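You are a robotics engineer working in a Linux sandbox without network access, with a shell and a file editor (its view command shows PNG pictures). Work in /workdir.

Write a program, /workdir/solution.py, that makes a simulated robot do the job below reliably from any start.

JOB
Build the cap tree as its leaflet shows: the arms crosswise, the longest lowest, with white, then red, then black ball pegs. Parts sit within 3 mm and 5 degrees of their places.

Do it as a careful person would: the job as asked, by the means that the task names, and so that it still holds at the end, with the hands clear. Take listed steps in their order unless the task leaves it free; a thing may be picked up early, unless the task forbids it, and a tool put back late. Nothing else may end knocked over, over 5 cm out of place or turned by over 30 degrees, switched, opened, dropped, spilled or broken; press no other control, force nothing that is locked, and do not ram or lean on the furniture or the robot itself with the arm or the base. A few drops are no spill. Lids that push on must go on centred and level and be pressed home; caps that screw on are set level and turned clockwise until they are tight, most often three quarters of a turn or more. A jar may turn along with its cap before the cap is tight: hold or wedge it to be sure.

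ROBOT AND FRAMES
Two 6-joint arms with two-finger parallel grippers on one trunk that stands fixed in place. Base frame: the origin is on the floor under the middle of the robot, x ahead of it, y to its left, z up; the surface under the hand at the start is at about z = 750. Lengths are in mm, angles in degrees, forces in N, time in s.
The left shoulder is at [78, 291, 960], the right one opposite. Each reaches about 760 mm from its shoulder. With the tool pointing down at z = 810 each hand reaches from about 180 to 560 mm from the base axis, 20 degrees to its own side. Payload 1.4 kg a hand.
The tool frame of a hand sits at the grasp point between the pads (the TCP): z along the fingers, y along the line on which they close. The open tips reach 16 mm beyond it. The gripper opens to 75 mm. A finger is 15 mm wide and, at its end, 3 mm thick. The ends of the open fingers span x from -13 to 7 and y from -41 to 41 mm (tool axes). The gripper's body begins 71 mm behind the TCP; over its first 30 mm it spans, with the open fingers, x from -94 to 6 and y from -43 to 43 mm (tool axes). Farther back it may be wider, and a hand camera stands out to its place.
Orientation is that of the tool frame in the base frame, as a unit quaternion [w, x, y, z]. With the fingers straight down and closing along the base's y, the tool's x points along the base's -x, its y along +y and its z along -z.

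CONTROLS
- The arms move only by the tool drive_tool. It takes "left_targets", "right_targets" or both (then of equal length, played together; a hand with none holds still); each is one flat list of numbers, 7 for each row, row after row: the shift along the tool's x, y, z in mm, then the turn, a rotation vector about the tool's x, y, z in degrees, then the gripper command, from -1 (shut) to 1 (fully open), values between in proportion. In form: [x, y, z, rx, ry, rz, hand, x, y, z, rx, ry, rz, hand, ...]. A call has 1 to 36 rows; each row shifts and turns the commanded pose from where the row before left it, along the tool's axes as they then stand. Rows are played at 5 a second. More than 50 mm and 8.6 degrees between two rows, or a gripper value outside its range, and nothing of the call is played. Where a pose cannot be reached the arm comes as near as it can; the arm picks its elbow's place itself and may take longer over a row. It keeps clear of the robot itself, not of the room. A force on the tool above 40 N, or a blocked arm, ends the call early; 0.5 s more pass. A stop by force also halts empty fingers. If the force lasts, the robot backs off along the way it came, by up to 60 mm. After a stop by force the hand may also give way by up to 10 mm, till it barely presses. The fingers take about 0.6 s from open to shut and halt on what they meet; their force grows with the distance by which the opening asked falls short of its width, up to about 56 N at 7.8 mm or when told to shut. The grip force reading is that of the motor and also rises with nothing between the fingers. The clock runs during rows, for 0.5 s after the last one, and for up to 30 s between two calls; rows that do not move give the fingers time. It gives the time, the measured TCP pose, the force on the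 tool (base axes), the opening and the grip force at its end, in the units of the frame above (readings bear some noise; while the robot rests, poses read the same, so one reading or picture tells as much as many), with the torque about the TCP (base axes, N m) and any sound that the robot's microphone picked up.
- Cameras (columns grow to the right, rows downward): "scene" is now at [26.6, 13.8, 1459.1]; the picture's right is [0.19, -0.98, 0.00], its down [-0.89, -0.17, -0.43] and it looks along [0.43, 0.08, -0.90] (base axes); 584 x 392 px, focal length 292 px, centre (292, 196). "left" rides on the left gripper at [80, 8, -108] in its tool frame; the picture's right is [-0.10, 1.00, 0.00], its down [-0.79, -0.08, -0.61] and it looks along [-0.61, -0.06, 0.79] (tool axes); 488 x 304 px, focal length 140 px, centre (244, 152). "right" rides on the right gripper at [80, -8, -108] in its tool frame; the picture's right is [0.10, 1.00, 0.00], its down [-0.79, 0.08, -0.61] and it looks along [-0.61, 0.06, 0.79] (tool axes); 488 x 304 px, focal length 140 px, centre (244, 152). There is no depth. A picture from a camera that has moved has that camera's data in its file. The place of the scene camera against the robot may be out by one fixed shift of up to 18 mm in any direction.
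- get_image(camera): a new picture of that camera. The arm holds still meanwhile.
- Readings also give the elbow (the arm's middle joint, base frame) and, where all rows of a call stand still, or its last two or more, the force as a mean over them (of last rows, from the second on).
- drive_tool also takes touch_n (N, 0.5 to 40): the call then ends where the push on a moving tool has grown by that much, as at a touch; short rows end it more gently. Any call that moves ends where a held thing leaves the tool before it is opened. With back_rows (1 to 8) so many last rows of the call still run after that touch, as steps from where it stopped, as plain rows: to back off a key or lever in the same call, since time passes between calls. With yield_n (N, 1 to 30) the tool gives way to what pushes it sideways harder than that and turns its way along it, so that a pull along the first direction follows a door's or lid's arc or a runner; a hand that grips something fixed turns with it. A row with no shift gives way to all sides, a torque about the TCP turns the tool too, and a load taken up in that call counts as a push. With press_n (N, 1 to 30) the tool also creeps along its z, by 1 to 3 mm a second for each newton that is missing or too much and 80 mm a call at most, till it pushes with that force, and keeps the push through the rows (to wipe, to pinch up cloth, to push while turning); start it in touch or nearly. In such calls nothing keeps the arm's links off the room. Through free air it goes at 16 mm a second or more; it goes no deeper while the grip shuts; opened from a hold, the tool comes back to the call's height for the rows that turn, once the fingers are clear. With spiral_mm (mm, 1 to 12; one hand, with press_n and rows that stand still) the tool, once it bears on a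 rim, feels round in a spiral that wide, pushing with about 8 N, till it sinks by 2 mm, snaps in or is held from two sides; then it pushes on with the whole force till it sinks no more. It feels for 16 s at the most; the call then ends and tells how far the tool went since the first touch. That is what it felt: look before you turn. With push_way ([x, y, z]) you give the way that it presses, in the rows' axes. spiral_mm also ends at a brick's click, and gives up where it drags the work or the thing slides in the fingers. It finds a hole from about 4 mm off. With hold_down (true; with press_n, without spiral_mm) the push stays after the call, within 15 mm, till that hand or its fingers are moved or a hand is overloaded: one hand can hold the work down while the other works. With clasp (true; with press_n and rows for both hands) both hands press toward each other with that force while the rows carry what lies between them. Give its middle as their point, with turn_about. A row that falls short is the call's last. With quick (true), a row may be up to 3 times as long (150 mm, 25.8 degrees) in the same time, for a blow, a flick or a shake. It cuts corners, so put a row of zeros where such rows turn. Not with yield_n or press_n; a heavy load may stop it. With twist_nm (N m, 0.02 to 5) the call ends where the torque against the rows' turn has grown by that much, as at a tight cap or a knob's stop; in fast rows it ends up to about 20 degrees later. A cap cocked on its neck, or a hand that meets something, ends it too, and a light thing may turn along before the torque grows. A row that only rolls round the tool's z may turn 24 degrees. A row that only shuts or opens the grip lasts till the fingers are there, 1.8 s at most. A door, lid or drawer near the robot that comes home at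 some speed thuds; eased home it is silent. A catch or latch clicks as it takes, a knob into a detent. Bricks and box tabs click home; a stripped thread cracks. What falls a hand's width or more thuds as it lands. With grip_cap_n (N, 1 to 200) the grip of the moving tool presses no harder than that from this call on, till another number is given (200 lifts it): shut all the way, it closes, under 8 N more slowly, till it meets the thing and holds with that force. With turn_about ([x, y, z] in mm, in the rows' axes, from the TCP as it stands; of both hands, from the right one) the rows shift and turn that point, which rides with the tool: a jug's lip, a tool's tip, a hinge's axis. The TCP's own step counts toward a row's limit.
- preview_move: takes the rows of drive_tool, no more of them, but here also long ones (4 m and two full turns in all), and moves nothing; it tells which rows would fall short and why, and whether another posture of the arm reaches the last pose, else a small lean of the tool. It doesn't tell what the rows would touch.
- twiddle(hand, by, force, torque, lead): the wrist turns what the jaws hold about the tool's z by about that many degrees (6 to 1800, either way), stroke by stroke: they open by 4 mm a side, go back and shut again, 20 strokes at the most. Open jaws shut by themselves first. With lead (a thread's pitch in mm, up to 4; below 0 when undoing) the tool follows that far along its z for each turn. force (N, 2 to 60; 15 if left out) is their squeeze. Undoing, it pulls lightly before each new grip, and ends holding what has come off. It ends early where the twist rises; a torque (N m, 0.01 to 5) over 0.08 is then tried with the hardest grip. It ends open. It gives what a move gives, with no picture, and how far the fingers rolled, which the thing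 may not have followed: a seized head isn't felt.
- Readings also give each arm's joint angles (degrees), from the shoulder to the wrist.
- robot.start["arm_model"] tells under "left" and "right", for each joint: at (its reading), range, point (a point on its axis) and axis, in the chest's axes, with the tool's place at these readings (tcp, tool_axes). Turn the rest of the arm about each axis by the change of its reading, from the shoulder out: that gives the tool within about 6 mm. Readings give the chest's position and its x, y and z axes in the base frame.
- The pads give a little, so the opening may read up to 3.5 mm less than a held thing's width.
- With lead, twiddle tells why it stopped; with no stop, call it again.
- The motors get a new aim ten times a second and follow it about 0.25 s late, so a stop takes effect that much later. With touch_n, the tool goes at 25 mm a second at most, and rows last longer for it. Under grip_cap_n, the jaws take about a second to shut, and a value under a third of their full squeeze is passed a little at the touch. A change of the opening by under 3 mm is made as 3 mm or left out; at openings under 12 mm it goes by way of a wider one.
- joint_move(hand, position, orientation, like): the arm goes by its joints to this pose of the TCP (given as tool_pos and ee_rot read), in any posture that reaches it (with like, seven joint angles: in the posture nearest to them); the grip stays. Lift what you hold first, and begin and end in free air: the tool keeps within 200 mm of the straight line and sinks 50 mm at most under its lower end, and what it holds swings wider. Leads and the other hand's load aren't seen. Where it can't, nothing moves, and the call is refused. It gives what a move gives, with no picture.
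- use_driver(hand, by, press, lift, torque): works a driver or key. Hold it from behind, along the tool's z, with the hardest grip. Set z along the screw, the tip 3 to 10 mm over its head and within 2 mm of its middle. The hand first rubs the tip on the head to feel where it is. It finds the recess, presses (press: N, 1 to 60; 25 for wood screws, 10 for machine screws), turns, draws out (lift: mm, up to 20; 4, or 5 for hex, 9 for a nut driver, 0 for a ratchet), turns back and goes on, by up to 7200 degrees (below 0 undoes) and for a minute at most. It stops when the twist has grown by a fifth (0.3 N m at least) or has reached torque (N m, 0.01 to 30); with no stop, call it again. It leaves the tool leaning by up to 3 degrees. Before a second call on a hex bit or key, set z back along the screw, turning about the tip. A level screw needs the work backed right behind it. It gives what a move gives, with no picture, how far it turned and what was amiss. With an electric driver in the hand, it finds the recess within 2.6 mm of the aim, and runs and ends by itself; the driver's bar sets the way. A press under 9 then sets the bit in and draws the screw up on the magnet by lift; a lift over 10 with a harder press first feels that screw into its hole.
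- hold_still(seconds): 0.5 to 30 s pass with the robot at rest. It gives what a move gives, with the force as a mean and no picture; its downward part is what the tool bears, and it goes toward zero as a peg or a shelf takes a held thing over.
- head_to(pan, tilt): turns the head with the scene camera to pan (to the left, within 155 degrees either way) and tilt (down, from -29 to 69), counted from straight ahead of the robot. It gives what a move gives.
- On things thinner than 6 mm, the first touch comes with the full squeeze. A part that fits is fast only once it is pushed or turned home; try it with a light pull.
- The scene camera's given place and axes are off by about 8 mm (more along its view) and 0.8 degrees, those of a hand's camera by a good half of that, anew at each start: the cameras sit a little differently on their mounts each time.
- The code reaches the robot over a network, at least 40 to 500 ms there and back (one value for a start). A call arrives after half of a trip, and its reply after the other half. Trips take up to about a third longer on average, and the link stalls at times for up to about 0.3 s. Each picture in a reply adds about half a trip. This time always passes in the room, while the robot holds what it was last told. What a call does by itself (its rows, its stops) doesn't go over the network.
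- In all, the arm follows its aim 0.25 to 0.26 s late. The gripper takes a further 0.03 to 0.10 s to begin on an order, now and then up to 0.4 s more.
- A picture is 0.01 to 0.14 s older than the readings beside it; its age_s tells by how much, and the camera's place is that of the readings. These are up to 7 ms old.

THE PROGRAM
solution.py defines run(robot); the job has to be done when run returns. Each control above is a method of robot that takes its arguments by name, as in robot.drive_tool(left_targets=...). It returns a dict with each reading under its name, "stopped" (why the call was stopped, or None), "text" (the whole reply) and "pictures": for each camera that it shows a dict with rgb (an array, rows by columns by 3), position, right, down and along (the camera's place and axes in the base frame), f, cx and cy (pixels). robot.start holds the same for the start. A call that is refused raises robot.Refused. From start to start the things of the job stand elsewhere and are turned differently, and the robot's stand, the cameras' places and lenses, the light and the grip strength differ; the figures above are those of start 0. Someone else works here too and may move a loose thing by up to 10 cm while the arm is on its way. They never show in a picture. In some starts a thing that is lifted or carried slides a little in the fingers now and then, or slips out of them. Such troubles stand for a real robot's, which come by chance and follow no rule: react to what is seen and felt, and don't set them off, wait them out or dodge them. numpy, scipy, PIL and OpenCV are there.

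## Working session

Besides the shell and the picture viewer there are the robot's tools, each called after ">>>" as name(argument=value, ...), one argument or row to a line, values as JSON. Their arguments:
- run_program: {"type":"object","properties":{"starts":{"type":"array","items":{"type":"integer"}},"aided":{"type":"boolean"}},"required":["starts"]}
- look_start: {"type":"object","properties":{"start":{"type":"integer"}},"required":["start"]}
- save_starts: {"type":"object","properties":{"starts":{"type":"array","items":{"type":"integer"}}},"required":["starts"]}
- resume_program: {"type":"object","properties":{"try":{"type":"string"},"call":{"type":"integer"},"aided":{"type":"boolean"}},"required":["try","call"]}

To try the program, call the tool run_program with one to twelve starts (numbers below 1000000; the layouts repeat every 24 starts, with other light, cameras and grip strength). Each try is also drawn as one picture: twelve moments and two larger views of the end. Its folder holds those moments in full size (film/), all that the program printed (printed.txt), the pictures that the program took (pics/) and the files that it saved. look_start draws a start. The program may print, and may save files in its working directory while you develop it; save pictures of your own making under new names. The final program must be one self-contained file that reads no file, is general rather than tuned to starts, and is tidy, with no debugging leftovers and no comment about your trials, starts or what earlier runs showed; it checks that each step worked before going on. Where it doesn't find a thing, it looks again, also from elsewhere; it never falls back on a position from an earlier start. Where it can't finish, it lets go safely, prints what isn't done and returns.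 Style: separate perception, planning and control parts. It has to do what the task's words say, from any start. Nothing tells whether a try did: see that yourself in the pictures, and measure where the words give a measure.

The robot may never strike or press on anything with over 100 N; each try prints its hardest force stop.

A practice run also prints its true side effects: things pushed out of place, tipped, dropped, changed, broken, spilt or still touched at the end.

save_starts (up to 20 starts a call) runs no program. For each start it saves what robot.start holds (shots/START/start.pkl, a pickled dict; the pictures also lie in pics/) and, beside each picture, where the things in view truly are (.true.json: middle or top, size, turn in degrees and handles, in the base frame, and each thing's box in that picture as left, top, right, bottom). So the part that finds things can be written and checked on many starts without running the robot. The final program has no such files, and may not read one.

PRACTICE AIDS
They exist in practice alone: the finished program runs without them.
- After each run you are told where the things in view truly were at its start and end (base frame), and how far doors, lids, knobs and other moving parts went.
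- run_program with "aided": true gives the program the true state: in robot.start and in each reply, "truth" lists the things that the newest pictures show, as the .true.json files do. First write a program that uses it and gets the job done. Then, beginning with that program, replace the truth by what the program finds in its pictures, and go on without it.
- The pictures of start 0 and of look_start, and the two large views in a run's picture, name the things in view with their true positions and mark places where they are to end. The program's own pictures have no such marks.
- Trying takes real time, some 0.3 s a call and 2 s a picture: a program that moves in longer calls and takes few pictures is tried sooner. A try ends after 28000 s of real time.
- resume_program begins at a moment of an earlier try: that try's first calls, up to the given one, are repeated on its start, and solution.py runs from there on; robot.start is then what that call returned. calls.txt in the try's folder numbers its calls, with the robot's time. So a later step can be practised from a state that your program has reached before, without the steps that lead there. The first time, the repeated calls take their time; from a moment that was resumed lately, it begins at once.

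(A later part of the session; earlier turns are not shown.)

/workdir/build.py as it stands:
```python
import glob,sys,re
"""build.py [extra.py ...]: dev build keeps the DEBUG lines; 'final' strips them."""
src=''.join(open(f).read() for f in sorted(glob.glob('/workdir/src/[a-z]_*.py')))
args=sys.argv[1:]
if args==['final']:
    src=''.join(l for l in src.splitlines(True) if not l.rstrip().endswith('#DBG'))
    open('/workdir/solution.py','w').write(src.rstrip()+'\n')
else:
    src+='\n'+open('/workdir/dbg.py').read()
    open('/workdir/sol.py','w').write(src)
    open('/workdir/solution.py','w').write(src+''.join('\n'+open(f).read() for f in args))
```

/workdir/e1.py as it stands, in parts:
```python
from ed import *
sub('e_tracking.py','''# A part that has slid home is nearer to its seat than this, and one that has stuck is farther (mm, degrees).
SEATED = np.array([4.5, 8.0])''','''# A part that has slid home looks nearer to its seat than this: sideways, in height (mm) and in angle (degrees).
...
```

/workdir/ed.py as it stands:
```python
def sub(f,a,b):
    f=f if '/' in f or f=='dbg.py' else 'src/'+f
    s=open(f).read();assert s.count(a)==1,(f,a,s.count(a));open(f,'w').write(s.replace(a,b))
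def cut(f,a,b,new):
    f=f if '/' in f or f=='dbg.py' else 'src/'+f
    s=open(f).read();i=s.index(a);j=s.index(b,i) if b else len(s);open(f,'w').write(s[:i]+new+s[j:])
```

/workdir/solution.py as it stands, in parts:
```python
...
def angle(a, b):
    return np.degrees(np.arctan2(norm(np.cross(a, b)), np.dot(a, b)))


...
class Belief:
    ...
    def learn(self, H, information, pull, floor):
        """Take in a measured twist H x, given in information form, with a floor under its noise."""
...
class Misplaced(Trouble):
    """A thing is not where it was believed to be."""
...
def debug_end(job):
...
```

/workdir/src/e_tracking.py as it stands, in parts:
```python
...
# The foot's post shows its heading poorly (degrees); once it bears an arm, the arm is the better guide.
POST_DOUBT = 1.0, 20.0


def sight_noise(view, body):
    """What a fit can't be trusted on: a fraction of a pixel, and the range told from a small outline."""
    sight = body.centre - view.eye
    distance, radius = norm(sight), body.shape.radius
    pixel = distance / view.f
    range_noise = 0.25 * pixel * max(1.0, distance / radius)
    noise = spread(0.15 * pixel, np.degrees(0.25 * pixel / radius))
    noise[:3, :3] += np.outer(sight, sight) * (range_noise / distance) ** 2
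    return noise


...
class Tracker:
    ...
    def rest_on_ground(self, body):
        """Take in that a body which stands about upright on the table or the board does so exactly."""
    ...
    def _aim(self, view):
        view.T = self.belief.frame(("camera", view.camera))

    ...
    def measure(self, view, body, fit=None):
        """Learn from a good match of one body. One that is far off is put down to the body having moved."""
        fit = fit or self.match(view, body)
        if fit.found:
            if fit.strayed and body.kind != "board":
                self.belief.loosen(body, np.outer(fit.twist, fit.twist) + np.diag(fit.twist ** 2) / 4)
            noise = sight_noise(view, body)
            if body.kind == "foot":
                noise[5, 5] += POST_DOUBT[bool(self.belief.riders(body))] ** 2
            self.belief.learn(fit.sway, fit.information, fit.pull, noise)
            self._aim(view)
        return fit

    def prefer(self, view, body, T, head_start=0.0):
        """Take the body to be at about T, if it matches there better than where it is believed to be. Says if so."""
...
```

```bash
cd /workdir && cat rp.py; cat src/../dbg.py | head -150; sed -n 200,365p src/m_handling.py
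```

```text
"""replay helpers: pictures of a run with the belief of a saved state"""
from sol import *
import json,glob,pickle
from PIL import Image
def pictures(run):
    out=[]
    for f in sorted(glob.glob('/workdir/runs/%s/pics/*.png'%run)):
        if f.split('/')[-1][:3]=='000': continue
        j=json.load(open(f[:-4]+'.json'));out.append((f[:-4].split('_')[-1],f,j))
    return out
def picture(entry):
    c,f,j=entry
    return c,dict(j,rgb=np.array(Image.open(f))[...,:3])
def replay(run,state,numbers,keep=lambda b:True):
    B,C,S,places=load_state('/workdir/runs/%s/state%s.pkl'%(run,state));tr=Tracker(B);tr.finger_fits=dict.fromkeys(SIDE,9);P=pictures(run);views=[]
    for b in B.bodies[::-1]:
        if not keep(b): B.forget(b)
    for n in numbers:
        c,p=picture(P[n])
        for h in SIDE:
            B.opening[h]=75
            if h!=c: B.moved(h,forward(h,PARKED[h])[0])
        views.append(tr.absorb(tr.frame(c,p)))
    return B,tr,tr.renew(views)
COL={'board':(120,200,230),'table':(200,150,170),'timber':(0,140,255),'walnut':(30,50,110),'white':(255,255,255),'red':(0,0,255),'black':(0,0,0)}
def classes(v): return np.uint8(sum(v.shares[k][...,None]*np.array(c) for k,c in COL.items())+(1-sum(v.shares.values()))[...,None]*np.array([0,160,0]))
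import pickle as _pk
def draw(view,things,scale=2,crop=None,colour=(0,255,0)):
    im=cv2.resize(np.clip(130*view.light[...,::-1]**(1/GAMMA)*1.25,0,255).astype('uint8'),None,fx=scale,fy=scale,interpolation=cv2.INTER_CUBIC)
    if len(things):
        a,b=view.outline(things)
        for p,q in zip(view.project(a*.75+b*.25)[0],view.project(a*.25+b*.75)[0]):
            if abs(p-q).max()<40: cv2.line(im,tuple((((p+.5)*scale-.5)*16).astype(int)),tuple((((q+.5)*scale-.5)*16).astype(int)),colour,1,cv2.LINE_AA,4)
    if crop is not None: im=im[int(crop[1]*scale):int(crop[3]*scale),int(crop[0]*scale):int(crop[2]*scale)]
    return im
KIND={'tree foot':'foot','trunk block':'block','ball peg':'white peg','tree top':'top','cap tree board':'board','long arm':'long arm','medium arm':'medium arm','short arm':'short arm'}
def true_bodies(things,tilted=False):
    out=[]
    for t in things:
        if t['name'] in KIND and 'size' in t and (tilted or not t['tilt']):
            k=KIND[t['name']];c=np.array(t['centre']);c[2]=t['foot_top_z'][0]
            b=Body(k,pose(rot((t['yaw']+(90 if k=='board' else 0))*Z),c));b.truth=t;out.append(b)
    return out
np.set_printoptions(precision=1,suppress=True,linewidth=250)
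_LOG=[]
def note(*a):
    s=' '.join(('%.2f'%x if isinstance(x,float) else str(x)) for x in a)
    with open('log.txt','a') as f: f.write(s+'\n')
class NoClutter:
    def distance(self,p): return np.full(len(p),1e3)
def truth_of(r):
    t=r.get('truth') or []
    return t if isinstance(t,list) else t['things']
def why(P,hand,q):
    room=P.rooms[hand];T,places,axes=room.belief.arm(hand,q);centres,radii=link_spheres(places,axes);g=place_points(T,room.points);out=[]
    for nm,X_,r in(('grip',g,room.radii),('link',centres[:,:7],radii[:7]+4)):
        d=room.gaps(X_,r)
        if d.min()<9:
            i=np.unravel_index(d.argmin(),d.shape);p=X_[i];b=min(P.others,key=lambda b:b.distance(p));e=b.distance(p)-r[i[1]]
            out.append('%s@%d %s gap %.0f (%s %.0f, z %.0f)'%(nm,i[0],np.int32(room.points[i[1]]) if nm=='grip' else i[1],d.min(),b.name,e,p[2]))
    return 'm%.0f trunk %s '%(joint_margin(q).min(),np.int32(room._off_the_trunk(q).min(1)))+'; '.join(out)
def explain(P,T,rise=LIFT,own=0):
    for hand in SIDE:
        c=P.access(hand,T,rise,slice(None))+own;j,k=np.unravel_index(c.argmin(),c.shape)
        if not np.isfinite(c.min()): print('   ',hand,'no reach');continue
        at=T@P.turns[k]@P.grips.poses[j];G=P.grips.poses[j];q=P.belief.joints_for(hand,np.array([at,shifted(at,P.grips.retreat(at,T)),shifted(at,rise*Z)]))
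        print('   ',hand,'%.1f tilt %d'%(c.min(),np.degrees(np.arctan2(G[0,2],-G[2,2]))),'z',np.round(at[:3,2]*100),why(P,hand,q))
import time as _time
_N=[0];_T0=_time.time();_TRUE={}
def _ab(b): return b.name[0]+b.kind[0]
def _mid(b): return apply(b.T,[0,0,b.shape.height/2])
def _yaw(T): return np.degrees(np.arctan2(T[1,0],T[0,0]))
def _true(b,L,within=30):
    T=[t for t in L if 'size' in t and KIND.get(t['name'],' x').split()[-1]==b.kind and (b.kind!='arm' or t['name']==b.name)]
    t=min(T,key=lambda t:norm(_mid(b)-t['centre']),default=None)
    return t if t and norm(_mid(b)-t['centre'])<within else None
def _err(b,L):
    t=_true(b,L,45)
    if not t: return None
    return np.r_[_mid(b)-t['centre'],((_yaw(b.T)-t['yaw']+45)%90-45)*(b.kind!='peg'),angle(b.axis,Z)-t['tilt']]
def debug_trace(e):
    import traceback
    if not isinstance(e,Trouble): note('TROUBLE CRASH',traceback.format_exc());print(traceback.format_exc())
def debug_view(rig,view):
    _N[0]+=1
    cv2.imwrite('o%03d_%s.jpg'%(_N[0],view.camera),draw(view,[b.solid for b in rig.belief.bodies],2),[1,85])
    note('look',_N[0],view.camera,'t%d'%(_time.time()-_T0),'reg %.2f'%view.registration.quality,' '.join('%s:%d/%d%s'%(_ab(b),100*f.quality,100*f.colour,'!'*int(f.strayed)+'?'*(not f.found)) for b,f in view.fits.items() if f.size>5))
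    for t in rig.truth:
        if 'size' in t: _TRUE[t['name'],tuple(np.round(np.array(t['centre'])/10))]=t
def debug_body(rig,tag,b):
    e=_err(b,rig.truth or [])
    if e is None and tag[:4]=='take': e=_err(b,list(_TRUE.values()))
    e0=_err(rig.tracker.board,list(_TRUE.values()))
    note('  ',tag,b.name,b.centre,'tilt %d'%angle(b.axis,Z),'err',e if e is None or e0 is None else e-np.r_[e0[:2],0,0,0])
def debug_seat(rig,place,b,reply=None,tag='watch'):
    L=truth_of(reply) if reply else rig.truth;e,f=_err(b,L),_err(place.base,L);r=None
    if e is not None and f is not None:
        r=e-f;r[:3]-=np.radians(f[3])*np.cross(Z,_mid(b)-_mid(place.base))
    note('  ',tag,b.name,'off',place.offset(b,place.seat),'bt %.1f'%angle(place.base.axis,Z),'true',(_true(place.base,L,45) or {}).get('tilt'),'relerr',r)
def debug_move(m,goal):
    G=m.grip;at=m.body.T@G;to=m.place.T@(np.eye(4) if m.turn is None else m.turn)@G
    note('MOVE',m.body.name,m.body.centre,m.hand,'cost %.1f'%m.cost,'SHOVE'*(m.turn is None)+'direct' if m.place is goal else 'SHOVE '*(m.turn is None)+ 'stop %s t%d'%(m.place.T[:3,3],angle(m.place.T[:3,2],Z)),'griptilt %d'%angle(G[:3,2],-Z),'op %d'%m.grips.opening,'z',np.round(at[:3,2]*100),np.round(to[:3,2]*100))
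def debug_state(job,tag=None):
    if not hasattr(job.scout,'clutter'): return
    B=job.belief;ix=lambda k:B.bodies.index(k) if isinstance(k,Body) else k
    _pk.dump(dict(P=B.P,slots={ix(k):v for k,v in B.slots.items()},error={k:v for k,v in B.error.items() if not isinstance(k,Body)},joints=B.joints,opening=B.opening,mount=B.mount,
        bodies=[(b.name,b.T,b.local,ix(b.parent)) for b in B.bodies],field=np.float16(job.scout.clutter.field),boxes=job.scout.clutter.boxes,places=[(p.local,ix(p.part) if p.part in B.bodies else None) for p in job.places]),open('state%s.pkl'%(tag or 's%d'%job.scout.surveys),'wb'))
def trim(C):
    solid=C.field<0
    for T in C.boxes: solid[CLEAR_BOX.distance(at_level(apply(inv(T),C.cells[:,:,0])[...,:2],100.))<30,13:]=False
    C.field=8*np.where(solid,.5-distance_transform_edt(solid),distance_transform_edt(~solid)-.5)
def load_state(f):
    d=_pk.load(open(f,'rb'));B=Belief.__new__(Belief);B.bodies=[Body(n,T) for n,T,_,_ in d['bodies']];ob=lambda k:B.bodies[k] if isinstance(k,int) else k
    for b,(_,_,l,p) in zip(B.bodies,d['bodies']): b.local,b.parent=l,ob(p)
    B.P,B.error,B.joints,B.opening,B.mount=d['P'],d['error'],d['joints'],d['opening'],d['mount'];B.slots={ob(k):v for k,v in d['slots'].items()}
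    C=Clutter();C.field=np.float64(d['field']);C.boxes=d.get('boxes',[]);trim(C);S=Space();S.set_clutter(C);places=[]
    if d['places']:
        places=tree_places(B.of_kind('foot')[0],_yaw(d['places'][0][0]))
        for p,(_,k) in zip(places,d['places']): p.part=ob(k)
    return B,C,S,places
def debug_yaw(job,bar):
    L=job.rig.truth
    if not L: return None
    ts=[_true(b,L) for b in job.belief.riders(bar.part)];f=_true(bar.support,L)
    if len(ts)<2 or not all(ts) or not f: return None
    d=np.array(ts[0]['centre'])-ts[1]['centre'];y=np.degrees(np.arctan2(d[1],d[0]))
    return '%.2f vs belief foot %.2f'%((y-f['yaw']+45)%90-45,(y-_yaw(bar.T)+45)%90-45)
def debug_end(job):
    job.rig.look('scene')
    for p in job.places:
        if p.part: note('END',p.name,p.offset(p.part,p.T),p.offset(p.part,p.seat))
    if job.rig.truth:
        L=list({(t['name'],tuple(t['centre'])):t for c in('scene','left','right') for t in truth_of(job.rig.robot.get_image(camera=c)) if 'size' in t}.values())
        ts=[(p,_true(p.part,L)) for p in job.places if p.part];f=_true(job.belief.of_kind('foot')[0],L);out=[]
        for k in range(0,len(ts)-3,4):
            a,b=ts[k+2][1],ts[k+3][1]
            if a and b and f: d=np.array(a['centre'])-b['centre'];out.append('%.1f/%.1f'%((np.degrees(np.arctan2(d[1],d[0]))-f['yaw']+45)%90-45,ts[k][0].offset(ts[k][0].part,ts[k][0].T)[5]))
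        note('TRUE yaw',*out,'tilt',max([t['tilt'] for _,t in ts if t]+[0]),'unmatched',sum(not t for _,t in ts),'foot %.1f'%_err(job.belief.of_kind('foot')[0],L)[3] if f else '')
        if f:
            F=job.belief.of_kind('foot')[0].T;y=_yaw(F)-_err(job.belief.of_kind('foot')[0],L)[3];c=np.array(f['centre'])-61*Z
            note('TRUE strict',*['%.1f'%norm(apply(pose(rot(y*Z),c)@p.local,[0,0,p.part.shape.height/2])-t['centre']) if t else '-' for p,t in ts])
    print('pics',_N[0],'t',int(_time.time()-_T0))
        if foot.kind == "foot":
            self.tracker.recapture(view, foot, spread((8, 8, 0.3), (0.1, 0.1, 6)), 6)
            fits = [self.tracker.match(view, body) for body in self.belief.family(foot)]
            there = [fit.found or fit.quality > 0.6 or fit.colour > 0.85 for fit in fits]
            if sum(fit.size * (-1 if seen else 1) for fit, seen in zip(fits, there)) > 8:
                raise Misplaced("the tree is not where it was")

    def _sight(self, place):
        return unit(place.mouth - self.belief.frame(("camera", self.hand))[:3, 3])

    def _height(self, place):
        return place.offset(self.body, place.seat)[2]

    def _sunk(self, place):
        return place.depth - self._height(place)

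    def _enter(self, place, tool):
        """Start the body into its seat. Returns the twist aside at which it went in."""
        arm, ahead = self.arm, unit(self._sight(place) * [1, 1, 0])
        bias = BALL_BIAS * (self.body.kind == "peg")
        for along, across, yaw in PECKS:
            aside = np.r_[(along - bias) * ahead + across * np.cross(Z, ahead), 0, 0, yaw]
            arm.settle(tool(place.depth + 4, aside), 0.8)
            self._watch(place)
            arm.settle(tool(place.depth + 3, aside), 0.35, 4)
            debug_seat(self.rig, place, self.body, arm.reply, "ready")  #DBG
            if self._probe(place, tool(place.depth - PROBE_DEPTH, aside)):
                return aside
            note("MISS", self.body.name, along, across, yaw)  #DBG
            self._learn_from_rim(place)
            debug_seat(self.rig, place, self.body, None, "rim")  #DBG
            arm.push(shifted(arm.tool, (PROBE_DEPTH + 3) * Z), 4)
            self._allow_for_touch(place)
            self._let_rest(place)
        raise Trouble(f"the {self.body.name} does not go into its seat")

    def _probe(self, place, T):
        """Feel down toward T, and work in a body that has begun to enter. Returns whether it has gone into its seat."""
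        resistance = self.arm.upthrust + TOUCH_FORCE
        if self._feel_down(place, T, resistance):
            return True
        if self._sunk(place) < CHAMFER:
            return False
        self.arm.wiggle(2.5)
        note("   wiggle")  #DBG
        return self._feel_down(place, T, resistance)

    def _feel_down(self, place, T, resistance):
        arm = self.arm
        for _ in range(3):
            if arm.upthrust < resistance and self._sunk(place) < PROBE_DEPTH - 2:
                arm.push(T, 2.5)
        debug_seat(self.rig, place, self.body, arm.reply, "probe")  #DBG
        self._watch_touch(place)
        return self._sunk(place) > PROBE_DEPTH * (0.5 if arm.upthrust < resistance else 0.75)

    def _watch_touch(self, place):
        """See how far the body has gone in. A peg that has missed its hole has tipped the loose arm down instead."""
        tipped = place.tipped(self._sunk(place)) if place.base.kind == "arm" else None
        self._allow_for_touch(place)
        view = self._watch(place, touching=True)
        if tipped is not None:
            self.tracker.prefer(view, place.base, tipped)
            debug_seat(self.rig, place, self.body, None, "touch")  #DBG

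    def _learn_from_rim(self, place):
        """A body that has missed is down on the rim of its seat. If it looks higher, its range has been misjudged."""
        if self._sunk(place) < 0:
            belief, doubt = self.belief, np.r_[RANGE_DOUBT * self._sight(place), 0, 0, 0]
            belief.loosen(self.body, np.outer(doubt, doubt))
            belief.settle(belief.between(self.body, place.base, place.mouth)[0][2:3], [self._sunk(place)], [1.0])

    def _allow_for_touch(self, place):
        """A touch may tip a loose arm and shift the foot a little."""
        if place.base.kind == "arm":
            self.belief.loosen(place.base, spread(0.2, (0.5, 2.5, 0.7), place.base.T[:3, :3]))
        if place.support.kind == "foot":
            self.belief.loosen(place.support, spread((0.3, 0.3, 0.02), (0.03, 0.03, 0.08)))

    def _let_rest(self, place):
        """Once the touch is over, a tipped arm lies flat again."""
        if place.base.kind == "arm":
            self.tracker.rest_in_seat(place.bearer)

    def _lower(self, place, tool):
        """Go down till the body rests. After the first steps its seat leads it, and is not pushed aside."""
        for step in range(12):
            target = max(self._height(place) - 7, -0.5)
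            T = tool(target)
            if step >= 2:
                T[:2, 3] = self.arm.tool[:2, 3]
            stopped = self.arm.push(T, 2.5)
            note("   lower", target, self._height(place))  #DBG
            if stopped or target < 0 or self._height(place) > target + PUSH_LAG:
                break
        self.arm.ease_off()

    def _feel_heading(self, place):
        """Turn the first arm either way against the tenon's flanks. Midway between them lies the foot's heading."""
        arm, belief, body, foot = self.arm, self.belief, self.body, place.support
        pivot, stops = place.T[:3, 3], []
        for way in (1, -1):
            arm.relax()
            if arm.push(turned(arm.tool, way * FEEL_TURN, pivot), 8):
                return
            belief.loosen(foot, spread((1.5, 1.5, 0.05), (0.03, 0.03, HEADING_DOUBT)))
            belief.loosen(body, spread(0.5, (0.3, 0.3, 1.5)))
            self.tracker.measure(self.rig.look(self.hand), body)
            stops.append(body.T)
        play = gap_between(stops[1], stops[0], pivot)[5] / 2
        note("   FEEL play %.2f" % play, place.offset(body, place.T), "true", [t['yaw'] for t in self.rig.truth if t['name'] in ('tree foot', 'long arm')])  #DBG
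        belief.settle(belief.between(body, foot, pivot)[0][5:], [-play - place.offset(body, place.T)[5]], [0.15])
        arm.relax()
        arm.push(turned(arm.tool, play, pivot), 8)

    def _release(self, place):
        body, belief = self.body, self.belief
        debug_seat(self.rig, place, body, self.arm.reply, "down")  #DBG
        belief.attach(body, None)
        fall = self._height(place) * Z * (place.depth > 0)
        belief.displace(body, shifted(body.T, -fall), spread(1.2, 1.5) if place.depth else spread(2.5, 5))
        self._allow_for_touch(place)
        self.get_clear()
        self._let_rest(place)
        view = self.rig.look(self.hand)
        self.tracker.recapture(view, body, spread(5, 7), 6, fall)
        debug_seat(self.rig, place, body, None, "after")  #DBG
        if not self.tracker.match(view, body).found:
            belief.forget(body)
            raise Misplaced(f"the {body.name} did not stay where it was put")
        if place.support.kind == "board":
            self.tracker.rest_on_ground(body)
        elif not self.tracker.adopt(place):
            raise Trouble(f"the {body.name} does not sit right")

    def get_clear(self):
        """Draw the hand away from its work: straight up with a load, else opened and as far as there is room."""
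        if not self.engaged:
            return
        if not self.holding:
            self.arm.set_opening(self.grips.opening)
        T = self.arm.tool
        way = Z * max(35, self.bed + 12 - self.body.T[2, 3]) if self.holding else self.grips.retreat(T, np.eye(4))
        ends = np.array([shifted(T, share * way) for share in (1, 0.8, 0.6, 0.4)])
        postures = self.belief.joints_for(self.hand, ends)
        room = np.minimum(self.rig.room(self.hand).clearance(postures), 6)
        self.engaged = False
        self._withdraw(ends[np.where(joint_margin(postures) > 0.5, room, -np.inf).argmax()])

    def _withdraw(self, T):
        """Go straight to T. A held body that does not come free is left where it is."""
        try:
            self.arm.slide(T)
        except Trouble:
            if self.holding and self.body.T[2, 3] < self.bed:
                self._give_up()
            raise

    def _give_up(self):
        """Count the body as standing by itself, so that the hand opens before it goes away."""
        self.engaged = True
        if self.holding:
            self.belief.attach(self.body, None)
            self.belief.loosen(self.body, spread(2, (1, 1, 3)))
```

```bash
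cd /workdir && cat src/n_job.py
```

```text
# =============================================================================
# The job
# =============================================================================

MOST_STEPS, MOST_TROUBLES, MOST_SEARCHES, MOST_SWINGS = 70, 20, 8, 3
# An arm counts as square to the foot when its pegs are this near to their places (mm).
SQUARE = 1.4


class Job:
    """Fills the tree's places one after another, and recovers from what goes wrong."""

    def __init__(self, robot):
        self.rig = Rig(robot)
        self.belief, self.scout = self.rig.belief, Scout(self.rig)
        self.places, self.fetched, self.handler, self.goal = [], Counter(), None, None
        self.unsure, self.checks, self.done = True, 0, False

    def build(self):
        troubles = 0
        for _ in range(MOST_STEPS):
            troubles += not self._attempt(self._step)
            if self.done or troubles > MOST_TROUBLES or self.scout.vain >= MOST_SEARCHES:
                break

    def leave(self):
        """End with the hands empty and clear, and say how things stand."""
        for patient in (True, False, False):
            self._attempt(self._empty_hand, patient)
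        for hand in SIDE:
            self._attempt(self.rig.park, hand)
        left = [place.name for place in self.places if not place.part] if self.places else PART_NAMES[1:]
        print("The cap tree is built." if self.done else "Not done: " + (", ".join(left) or "the last check") + ".")
        debug_end(self)  #DBG

    def _attempt(self, action, *arguments):
        """Run an action, and take note of its trouble. Returns whether it went well."""
        try:
            action(*arguments)
            return True
        except Exception as trouble:
            print(f"{type(trouble).__name__}: {trouble}.")
            debug_trace(trouble)  #DBG
            note("TROUBLE", trouble)  #DBG
            debug_state(self, "t%d" % _N[0])  #DBG
            self.unsure = self.unsure or type(trouble) not in (Trouble, Shifted)
            if self.handler and not isinstance(trouble, Shifted):
                self.rig.space.shunned.append((self.handler.hand, self.handler.target))
                self.handler.failures += 1
            return False

    def _step(self):
        """Do the next thing that is needed."""
        if self.handler:
            self._empty_hand(self.handler.failures < 2)
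            return
        if self.unsure or self.rig.lost() or self.scout.missing():
            self.scout.survey(self.places)
            self.unsure = False
            debug_state(self)  #DBG
        for place in self.places:
            if place.part not in self.belief.bodies:
                self.rig.tracker.adopt(place)
        if self.scout.missing():
            raise Misplaced("not found: " + ", ".join(self.scout.missing()))
        if self.places and all(place.part for place in self.places):
            self._check_tree()
            return
        move, goal = self._next_move()
        self._carry_out(move, goal)
        if goal.part and goal.base.kind == "arm" and len(self.belief.riders(goal.base)) == 2:
            self._square_up(goal)

    def _next_move(self):
        """The next move, and the place that it serves."""
        belief, space = self.belief, self.rig.space
        if any(place.part for place in self.places):
            plan = Rehearsal(belief, space, self.places)
        else:
            plan = plan_tree(belief, space, belief.of_kind("foot")[0])
            move = Move(HOPELESS) if self.places else better_stand(belief, space, plan)
            self.places = plan.places
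            if move.body:
                return move, move.place
        note("PLAN", " ".join("%s %.1f%s" % (p.name[0] + p.name.split()[-1][0], plan.costs[p], "E" * (plan.parts[p] in plan.early)) for p in plan.places))  #DBG
        for place in plan.places[1:]:
            body = plan.parts[place]
            if body in plan.early and self.fetched[body] < 2:
                move = self.rig.planner(body).fetch(place, HOPELESS, plan.planner(body, place))
                if move.body:
                    return move, place
        place = plan.places[0]
        planner = self.rig.planner(plan.parts[place])
        move = planner.direct(place) if self.fetched[planner.body] >= 3 else Move(HOPELESS)
        move = move if move.body else planner.bring(place)
        if not move.body:
            raise Misplaced(f"no way to bring the {place.name} to its place")
        return move, place

    def _carry_out(self, move, goal):
        debug_move(move, goal)  #DBG
        self.handler, self.goal = Handler(self.rig, move.hand, move.body, move.grips), goal
        if move.turn is None:
            self.handler.shove(move.grip, move.place)
        elif move.body.kind == "foot":
            self.handler.drag(move.grip, move.place)
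        else:
            self.handler.pick(move.grip)
            self.fetched[move.body] += move.place is not goal
            self._deliver(move.place)
        self.handler = None

    def _deliver(self, place):
        """Set the held body at the place, planning anew whenever it has slid in the fingers."""
        for _ in range(4):
            move = self._load_planner().direct(place)
            if not move.body:
                break
            try:
                return self.handler.put(place, move.turn)
            except Shifted:
                note("TROUBLE slid")  #DBG
                self.handler.get_clear()
        raise Shifted(f"the {place.name} sits badly in the hand")

    def _square_up(self, place):
        """By the peg at this place, swing the arm that has just got it square to the foot."""
        bar = place.bearer
        for _ in range(MOST_SWINGS):
            self.scout.overview()
            yaw = bar.offset(bar.part, bar.T)[5]
            note("   square yaw", yaw, "true", debug_yaw(self, bar))  #DBG
            move = self.rig.planner(place.part).direct(place)
            if norm(np.radians(yaw) * place.local[:2, 3]) < SQUARE or not move.body:
                break
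            self.handler = Handler(self.rig, move.hand, move.body, move.grips)
            self.handler.swing(move.grip, place, -yaw)
            self.handler = None

    def _load_planner(self):
        return self.rig.planner(self.handler.body, present_grip(self.handler.body, self.handler.grips))

    def _empty_hand(self, patient):
        """After trouble, get the hand clear and set down what it holds: if `patient`, where it serves later."""
        handler = self.handler
        if not handler:
            return
        handler.get_clear()
        if handler.holding:
            planner, move = self._load_planner(), Move(HOPELESS)
            if patient:
                move = planner.detour(self.goal, HOPELESS, self.rig.planner(handler.body))
            move = move if move.body else planner.set_down()
            if not move.body and self.goal is next((place for place in self.places if not place.part), None):
                move = planner.direct(self.goal)
            if not move.body:
                raise Trouble(f"no place to set the {handler.body.name} down")
            debug_move(move, None)  #DBG
            handler.put(move.place, move.turn)
        self.handler = None

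    def _check_tree(self):
        """With the hands clear, see that every part still sits in its place."""
        self.scout.overview()
        gone = [place.name for place in self.places if self.rig.misses[place.part]]
        self.checks += 1
        if gone and self.checks < 3:
            raise Misplaced("not seen on the tree: " + ", ".join(gone))
        self.done = True


def run(robot):
    job = Job(robot)
    job.build()
    job.leave()
```

```bash
cd /workdir && cp -r src old/src_ctx14 && python3 - <<'E'
from ed import sub
sub('e_tracking.py','''    range_noise = 0.25 * pixel * max(1.0, distance / radius)
''','''    range_noise = 0.25 * pixel * max(1.0, distance / radius)
    if body.kind == "arm" and distance < 1.5 * radius:
        range_noise = WIDTH_DOUBT * distance
''')
sub('e_tracking.py','''POST_DOUBT = 1.0, 20.0
''','''POST_DOUBT = 1.0, 20.0
# From close by, an arm's range is told by its width alone, and its bevels leave that in doubt by this share.
WIDTH_DOUBT = 0.011
''')
sub('e_tracking.py','''np.diag(fit.twist ** 2) / 4)
            noise''','''np.diag(fit.twist ** 2) / 4)
            noise''')
sub('e_tracking.py','''            self.belief.learn(fit.sway, fit.information, fit.pull, noise)
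            self._aim(view)
''','''            self.belief.learn(fit.sway, fit.information, fit.pull, noise)
            if fit.strayed and body.kind == "arm" and body.parent is None and angle(body.axis, Z) < 3:
                self.rest_on_ground(body)
            self._aim(view)
''')
sub('n_job.py','''        self.unsure, self.checks, self.done = True, 0, False
''','''        self.unsure, self.checks, self.unseen, self.done = True, 0, [], False
''')
sub('n_job.py','''        gone = [place.name for place in self.places if self.rig.misses[place.part]]
        self.checks += 1
        if gone and self.checks < 3:
            raise Misplaced("not seen on the tree: " + ", ".join(gone))
''','''        self.unseen = [place.name for place in self.places if self.rig.misses[place.part]]
        self.checks += 1
        if self.unseen and self.checks < 3:
            raise Misplaced("not seen on the tree: " + ", ".join(self.unseen))
''')
sub('n_job.py','''        debug_end(self)  #DBG
''','''        if self.done and self.unseen:
            print("Seated, but not seen in the last check: " + ", ".join(self.unseen) + ".")
        debug_end(self)  #DBG
''')
E
python3 build.py && python3 lint.py solution.py x | tail -8
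```

```text
attr? room.min 1675
attr? room.argmax 2605
attr? (share * place).sum 671
unused ['NoClutter', '_LOG', '__init__', 'explain', 'load_state', 'run', 'true_bodies']
long [1091, 1118, 1312, 2122, 2735, 2877, 2971, 2975, 2978, 2997, 3001, 3002, 3008, 3009, 3016, 3029, 3036, 3041, 3044, 3048, 3049, 3055, 3057, 3075, 3079, 3080, 3082, 3083]
```

>>> run_program(
  starts=[103,49,52,18,83,112],
  aided=true,
)

```text
start 103: the program ran to its end; ended at 814 s after 464 calls; force stops 0; side effects: none; picture: runs/034_start103/film.png
truly, at the start (base frame, mm): tree foot middle [486.0, 59.0, 819.0], turned -61.0 degrees; long arm middle [515.0, 280.0, 765.0], turned 0.0 degrees; ball peg middle [471.0, -207.0, 788.0], turned -93.0 degrees; ball peg middle [549.0, -251.0, 780.0], turned 62.0 degrees; trunk block middle [689.0, -54.0, 810.0], turned -148.0 degrees; medium arm middle [515.0, 345.0, 765.0], turned 0.0 degrees; ball peg middle [534.0, -95.0, 790.0], turned -90.0 degrees; ball peg middle [409.0, -206.0, 788.0], turned -76.0 degrees; trunk block middle [640.0, -130.0, 810.0], turned -90.0 degrees; short arm middle [515.0, 215.0, 765.0], turned 0.0 degrees; ball peg middle [534.0, -170.0, 790.0], turned -90.0 degrees; ball peg middle [347.0, -251.0, 780.0], turned 121.0 degrees; tree top middle [646.0, -223.0, 796.0], turned -2.0 degrees; cap tree board middle [515.0, 70.0, 761.0], turned -90.0 degrees; lint roller roll middle [622.0, -557.0, 776.0], turned to 0.0 degrees (shut 0.0, open 360.0); cap brush middle [609.0, -378.0, 766.0], turned -62.0 degrees
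truly, at the end (base frame, mm): tree foot middle [485.0, 57.0, 819.0], turned -59.0 degrees; long arm middle [485.0, 57.0, 855.0], turned 31.0 degrees; ball peg middle [609.0, 131.0, 879.0], turned -97.0 degrees; ball peg middle [361.0, -17.0, 879.0], turned 96.0 degrees; trunk block middle [485.0, 57.0, 1000.0], turned -149.0 degrees; medium arm middle [484.0, 57.0, 941.0], turned -59.0 degrees; ball peg middle [426.0, 155.0, 965.0], turned -111.0 degrees; ball peg middle [543.0, -41.0, 965.0], turned -104.0 degrees; trunk block middle [485.0, 57.0, 914.0], turned -59.0 degrees; short arm middle [485.0, 57.0, 1027.0], turned 32.0 degrees; ball peg middle [413.0, 13.0, 1051.0], turned -56.0 degrees; ball peg middle [556.0, 101.0, 1051.0], turned 144.0 degrees; tree top middle [485.0, 57.0, 1072.0], turned 31.0 degrees; cap brush middle [609.0, -378.0, 766.0], turned -62.0 degrees; lint roller roll middle [622.0, -557.0, 776.0], turned to 0.0 degrees (shut 0.0, open 360.0)
truly, parts that move: lint roller roll turns from 0 (shut) to 360 (open) degrees: 0 at the start, 0 to 0 on the way, 0 at the end
The cap tree is built.
pics 127 t 1199

start 49: the program ran to its end; ended at 929 s after 526 calls; force stops 0; side effects: none; picture: runs/034_start49/film.png
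truly, at the start (base frame, mm): tree foot middle [476.0, 143.0, 819.0], turned -94.0 degrees; long arm middle [515.0, 380.0, 765.0], turned 0.0 degrees; ball peg middle [334.0, 2.0, 780.0], turned -143.0 degrees; ball peg middle [477.0, -159.0, 780.0], turned 39.0 degrees; trunk block middle [686.0, 115.0, 810.0], turned -32.0 degrees; medium arm middle [515.0, 445.0, 765.0], turned 0.0 degrees; ball peg middle [391.0, -145.0, 780.0], turned -76.0 degrees; ball peg middle [534.0, 5.0, 790.0], turned 23.0 degrees; trunk block middle [640.0, -30.0, 810.0], turned -90.0 degrees; short arm middle [550.0, 291.0, 765.0], turned 179.0 degrees; ball peg middle [591.0, -147.0, 780.0], turned 75.0 degrees; ball peg middle [462.0, 5.0, 790.0], turned -90.0 degrees; tree top middle [661.0, -92.0, 796.0], turned 158.0 degrees; cap tree board middle [515.0, 170.0, 761.0], turned -90.0 degrees; lint roller middle [615.0, -508.0, 776.0], turned 82.0 degrees; lint roller roll middle [622.0, -457.0, 776.0], turned to 0.0 degrees (shut 0.0, open 360.0)
truly, at the end (base frame, mm): tree foot middle [437.0, 143.0, 819.0], turned -68.0 degrees; long arm middle [437.0, 143.0, 855.0], turned 22.0 degrees; ball peg middle [571.0, 196.0, 879.0], turned -162.0 degrees; ball peg middle [304.0, 90.0, 879.0], turned -163.0 degrees; trunk block middle [437.0, 143.0, 1000.0], turned 22.0 degrees; medium arm middle [437.0, 143.0, 941.0], turned -68.0 degrees; ball peg middle [395.0, 249.0, 965.0], turned -78.0 degrees; ball peg middle [479.0, 38.0, 965.0], turned -5.0 degrees; trunk block middle [437.0, 143.0, 914.0], turned -68.0 degrees; short arm middle [437.0, 144.0, 1027.0], turned -158.0 degrees; ball peg middle [359.0, 112.0, 1051.0], turned 124.0 degrees; ball peg middle [515.0, 176.0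, 1051.0], turned -179.0 degrees; tree top middle [437.0, 144.0, 1072.0], turned -157.0 degrees; lint roller roll middle [622.0, -457.0, 776.0], turned to 0.0 degrees (shut 0.0, open 360.0); lint roller middle [615.0, -508.0, 776.0], turned 82.0 degrees
truly, parts that move: lint roller roll turns from 0 (shut) to 360 (open) degrees: 0 at the start, 0 to 0 on the way, 0 at the end
The cap tree is built.
pics 139 t 1315

start 52: the program ran to its end; ended at 1634 s after 949 calls; force stops 0; side effects: none; picture: runs/034_start52/film.png
truly, at the start (base frame, mm): tree foot middle [386.0, 62.0, 819.0], turned 100.0 degrees; long arm middle [465.0, 280.0, 765.0], turned 0.0 degrees; ball peg middle [340.0, -95.0, 790.0], turned -90.0 degrees; ball peg middle [412.0, -170.0, 790.0], turned -90.0 degrees; trunk block middle [525.0, -11.0, 810.0], turned 124.0 degrees; medium arm middle [451.0, 372.0, 765.0], turned -166.0 degrees; ball peg middle [702.0, -107.0, 766.0], turned 71.0 degrees; ball peg middle [340.0, -170.0, 790.0], turned -90.0 degrees; trunk block middle [586.0, -172.0, 810.0], turned -96.0 degrees; short arm middle [465.0, 215.0, 765.0], turned 0.0 degrees; ball peg middle [575.0, -358.0, 766.0], turned 43.0 degrees; ball peg middle [360.0, -229.0, 788.0], turned -160.0 degrees; tree top middle [573.0, -280.0, 772.0], turned 69.0 degrees; cap tree board middle [465.0, 70.0, 761.0], turned -90.0 degrees; cap brush middle [554.0, -389.0, 766.0], turned -56.0 degrees; lint roller roll middle [572.0, -557.0, 776.0], turned to 0.0 degrees (shut 0.0, open 360.0)
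truly, at the end (base frame, mm): tree foot middle [386.0, 62.0, 819.0], turned 100.0 degrees; long arm middle [386.0, 62.0, 855.0], turned -79.0 degrees; ball peg middle [360.0, 204.0, 879.0], turned 168.0 degrees; ball peg middle [412.0, -80.0, 880.0], turned -114.0 degrees; trunk block middle [386.0, 62.0, 914.0], turned 100.0 degrees; medium arm middle [386.0, 62.0, 941.0], turned -170.0 degrees; ball peg middle [274.0, 42.0, 965.0], turned -118.0 degrees; ball peg middle [498.0, 83.0, 965.0], turned -63.0 degrees; trunk block middle [386.0, 62.0, 1000.0], turned -78.0 degrees; short arm middle [386.0, 62.0, 1027.0], turned -76.0 degrees; ball peg middle [678.0, 68.0, 766.0], turned -31.0 degrees; ball peg middle [366.0, 144.0, 1051.0], turned -95.0 degrees; tree top middle [386.0, 62.0, 1072.0], turned -167.0 degrees; cap brush middle [560.0, -404.0, 766.0], turned -48.0 degrees; box lid middle [613.0, 558.0, 850.0], turned -88.0 degrees; lint roller roll middle [572.0, -557.0, 776.0], turned to 0.0 degrees (shut 0.0, open 360.0)
truly, parts that move: lint roller roll turns from 0 (shut) to 360 (open) degrees: 0 at the start, 0 to 0 on the way, 0 at the end; spray bottle trigger turns from 0 (shut) to 20 (open) degrees: -0 at the start, -0 to -0 on the way, -0 at the end
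Misplaced: the short arm is not where it was.
Misplaced: no way to bring the black peg to its place.
Misplaced: no way to bring the black peg to its place.
Misplaced: no way to bring the black peg to its place.
Misplaced: no way to bring the black peg to its place.
Misplaced: the black peg is not where it was.
Trouble: the right hand met something.
Misplaced: the black peg did not stay where it was put.
Misplaced: no way to bring the black peg to its place.
Misplaced: no way to bring the black peg to its place.
Misplaced: no way to bring the black peg to its place.
Misplaced: no way to bring the black peg to its place.
Misplaced: no way to bring the black peg to its place.
Misplaced: no way to bring the black peg to its place.
Misplaced: no way to bring the black peg to its place.
Misplaced: no way to bring the black peg to its place.
Misplaced: no way to bring the black peg to its place.
Misplaced: no way to bring the black peg to its place.
Misplaced: no way to bring the black peg to its place.
Misplaced: no way to bring the black peg to its place.
Misplaced: no way to bring the black peg to its place.
Not done: black peg.
pics 287 t 2055

start 18: the program ran to its end; ended at 848 s after 623 calls; force stops 0; side effects: none; picture: runs/034_start18/film.png
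truly, at the start (base frame, mm): tree foot middle [296.0, 96.0, 819.0], turned 98.0 degrees; long arm middle [365.0, 330.0, 765.0], turned 0.0 degrees; ball peg middle [251.0, -181.0, 788.0], turned 63.0 degrees; ball peg middle [412.0, -183.0, 788.0], turned 97.0 degrees; trunk block middle [487.0, 201.0, 810.0], turned 88.0 degrees; medium arm middle [365.0, 395.0, 765.0], turned 0.0 degrees; ball peg middle [384.0, -45.0, 790.0], turned -90.0 degrees; ball peg middle [203.0, -42.0, 788.0], turned 19.0 degrees; trunk block middle [346.0, -185.0, 810.0], turned 72.0 degrees; short arm middle [365.0, 265.0, 765.0], turned 0.0 degrees; ball peg middle [384.0, -120.0, 790.0], turned -90.0 degrees; ball peg middle [487.0, -67.0, 788.0], turned -116.0 degrees; tree top middle [478.0, -141.0, 796.0], turned -114.0 degrees; cap tree board middle [365.0, 120.0, 761.0], turned -90.0 degrees; cap brush middle [459.0, -328.0, 766.0], turned -62.0 degrees; cap tree leaflet middle [690.0, 194.0, 883.0], turned -84.0 degrees
truly, at the end (base frame, mm): tree foot middle [296.0, 96.0, 819.0], turned 98.0 degrees; long arm middle [296.0, 96.0, 855.0], turned -82.0 degrees; ball peg middle [276.0, 239.0, 879.0], turned 50.0 degrees; ball peg middle [316.0, -46.0, 879.0], turned -178.0 degrees; trunk block middle [296.0, 96.0, 914.0], turned 8.0 degrees; medium arm middle [296.0, 96.0, 941.0], turned 8.0 degrees; ball peg middle [183.0, 81.0, 965.0], turned -91.0 degrees; ball peg middle [409.0, 111.0, 965.0], turned 104.0 degrees; trunk block middle [296.0, 96.0, 1000.0], turned 98.0 degrees; short arm middle [296.0, 96.0, 1027.0], turned -82.0 degrees; ball peg middle [284.0, 179.0, 1051.0], turned -162.0 degrees; ball peg middle [308.0, 13.0, 1051.0], turned -12.0 degrees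; tree top middle [296.0, 96.0, 1072.0], turned -82.0 degrees; lint roller roll middle [472.0, -507.0, 776.0], turned to 0.0 degrees (shut 0.0, open 360.0); cap brush middle [459.0, -328.0, 766.0], turned -62.0 degrees; lint roller middle [465.0, -558.0, 776.0], turned 82.0 degrees
truly, parts that move: lint roller roll turns from 0 (shut) to 360 (open) degrees: 0 at the start, 0 to 0 on the way, 0 at the end
Trouble: the white peg is not seen in the hand.
The cap tree is built.
pics 165 t 1256

start 83: the program ran to its end; ended at 732 s after 452 calls; force stops 0; side effects: none; picture: runs/034_start83/film.png
truly, at the start (base frame, mm): tree foot middle [401.0, 50.0, 819.0], turned 162.0 degrees; long arm middle [515.0, 280.0, 765.0], turned 0.0 degrees; ball peg middle [389.0, -246.0, 780.0], turned -62.0 degrees; ball peg middle [462.0, -170.0, 790.0], turned -90.0 degrees; trunk block middle [657.0, -35.0, 810.0], turned 151.0 degrees; medium arm middle [515.0, 345.0, 765.0], turned 0.0 degrees; ball peg middle [534.0, -95.0, 790.0], turned -90.0 degrees; ball peg middle [578.0, -203.0, 788.0], turned -92.0 degrees; trunk block middle [608.0, -117.0, 810.0], turned -11.0 degrees; short arm middle [515.0, 215.0, 765.0], turned 0.0 degrees; ball peg middle [488.0, -238.0, 788.0], turned -12.0 degrees; ball peg middle [332.0, -158.0, 780.0], turned 27.0 degrees; tree top middle [659.0, -217.0, 796.0], turned -176.0 degrees; cap tree board middle [515.0, 70.0, 761.0], turned -90.0 degrees
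truly, at the end (base frame, mm): tree foot middle [401.0, 50.0, 819.0], turned 162.0 degrees; long arm middle [401.0, 50.0, 855.0], turned -108.0 degrees; ball peg middle [357.0, -87.0, 879.0], turned 26.0 degrees; ball peg middle [446.0, 187.0, 879.0], turned -74.0 degrees; trunk block middle [401.0, 50.0, 914.0], turned 162.0 degrees; medium arm middle [401.0, 50.0, 941.0], turned -17.0 degrees; ball peg middle [292.0, 84.0, 965.0], turned -91.0 degrees; ball peg middle [509.0, 16.0, 965.0], turned -26.0 degrees; trunk block middle [401.0, 50.0, 1000.0], turned 72.0 degrees; short arm middle [400.0, 50.0, 1027.0], turned 73.0 degrees; ball peg middle [375.0, -30.0, 1051.0], turned 10.0 degrees; ball peg middle [426.0, 130.0, 1051.0], turned 4.0 degrees; tree top middle [400.0, 50.0, 1072.0], turned -108.0 degrees; cap brush middle [609.0, -378.0, 766.0], turned -62.0 degrees
truly, parts that move: lint roller roll turns from 0 (shut) to 360 (open) degrees: 0 at the start, 0 to 0 on the way, 0 at the end
The cap tree is built.
pics 125 t 1035

start 112: the program ran to its end; ended at 738 s after 502 calls; force stops 0; side effects: none; picture: runs/034_start112/film.png
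truly, at the start (base frame, mm): tree foot middle [394.0, -12.0, 819.0], turned -91.0 degrees; long arm middle [415.0, 230.0, 765.0], turned 0.0 degrees; ball peg middle [290.0, -145.0, 790.0], turned -90.0 degrees; ball peg middle [380.0, -297.0, 780.0], turned -103.0 degrees; trunk block middle [569.0, 74.0, 810.0], turned -147.0 degrees; medium arm middle [415.0, 295.0, 765.0], turned 0.0 degrees; ball peg middle [564.0, -218.0, 788.0], turned -134.0 degrees; ball peg middle [433.0, -440.0, 766.0], turned -119.0 degrees; trunk block middle [507.0, -159.0, 810.0], turned 83.0 degrees; short arm middle [415.0, 165.0, 765.0], turned 0.0 degrees; ball peg middle [434.0, -220.0, 790.0], turned -90.0 degrees; ball peg middle [362.0, -145.0, 790.0], turned -90.0 degrees; tree top middle [317.0, -340.0, 772.0], turned -161.0 degrees; cap tree board middle [415.0, 20.0, 761.0], turned -90.0 degrees; cap brush middle [509.0, -428.0, 766.0], turned -62.0 degrees; lint roller roll middle [522.0, -607.0, 776.0], turned to 0.0 degrees (shut 0.0, open 360.0)
truly, at the end (base frame, mm): tree foot middle [394.0, -12.0, 819.0], turned -90.0 degrees; long arm middle [394.0, -13.0, 855.0], turned -1.0 degrees; ball peg middle [250.0, -11.0, 879.0], turned 174.0 degrees; ball peg middle [538.0, -14.0, 879.0], turned -34.0 degrees; trunk block middle [394.0, -12.0, 1000.0], turned 178.0 degrees; medium arm middle [394.0, -13.0, 941.0], turned -92.0 degrees; ball peg middle [390.0, -127.0, 965.0], turned -73.0 degrees; ball peg middle [397.0, 101.0, 965.0], turned -167.0 degrees; trunk block middle [394.0, -12.0, 914.0], turned 89.0 degrees; short arm middle [394.0, -12.0, 1027.0], turned -2.0 degrees; ball peg middle [310.0, -9.0, 1051.0], turned -69.0 degrees; ball peg middle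 [478.0, -15.0, 1051.0], turned -52.0 degrees; tree top middle [394.0, -13.0, 1072.0], turned -92.0 degrees; box lid middle [563.0, 508.0, 850.0], turned -88.0 degrees; cap brush middle [511.0, -430.0, 766.0], turned -65.0 degrees; baseball cap middle [572.0, 514.0, 799.0], its own corners [[423.0, 580.0, 765.0], [433.0, 430.0, 763.0], [643.0, 438.0, 765.0], [700.0, 607.0, 812.0]], 68% lying open
truly, parts that move: lint roller roll turns from 0 (shut) to 360 (open) degrees: 0 at the start, 0 to 0 on the way, 0 at the end
The cap tree is built.
pics 133 t 1103
```

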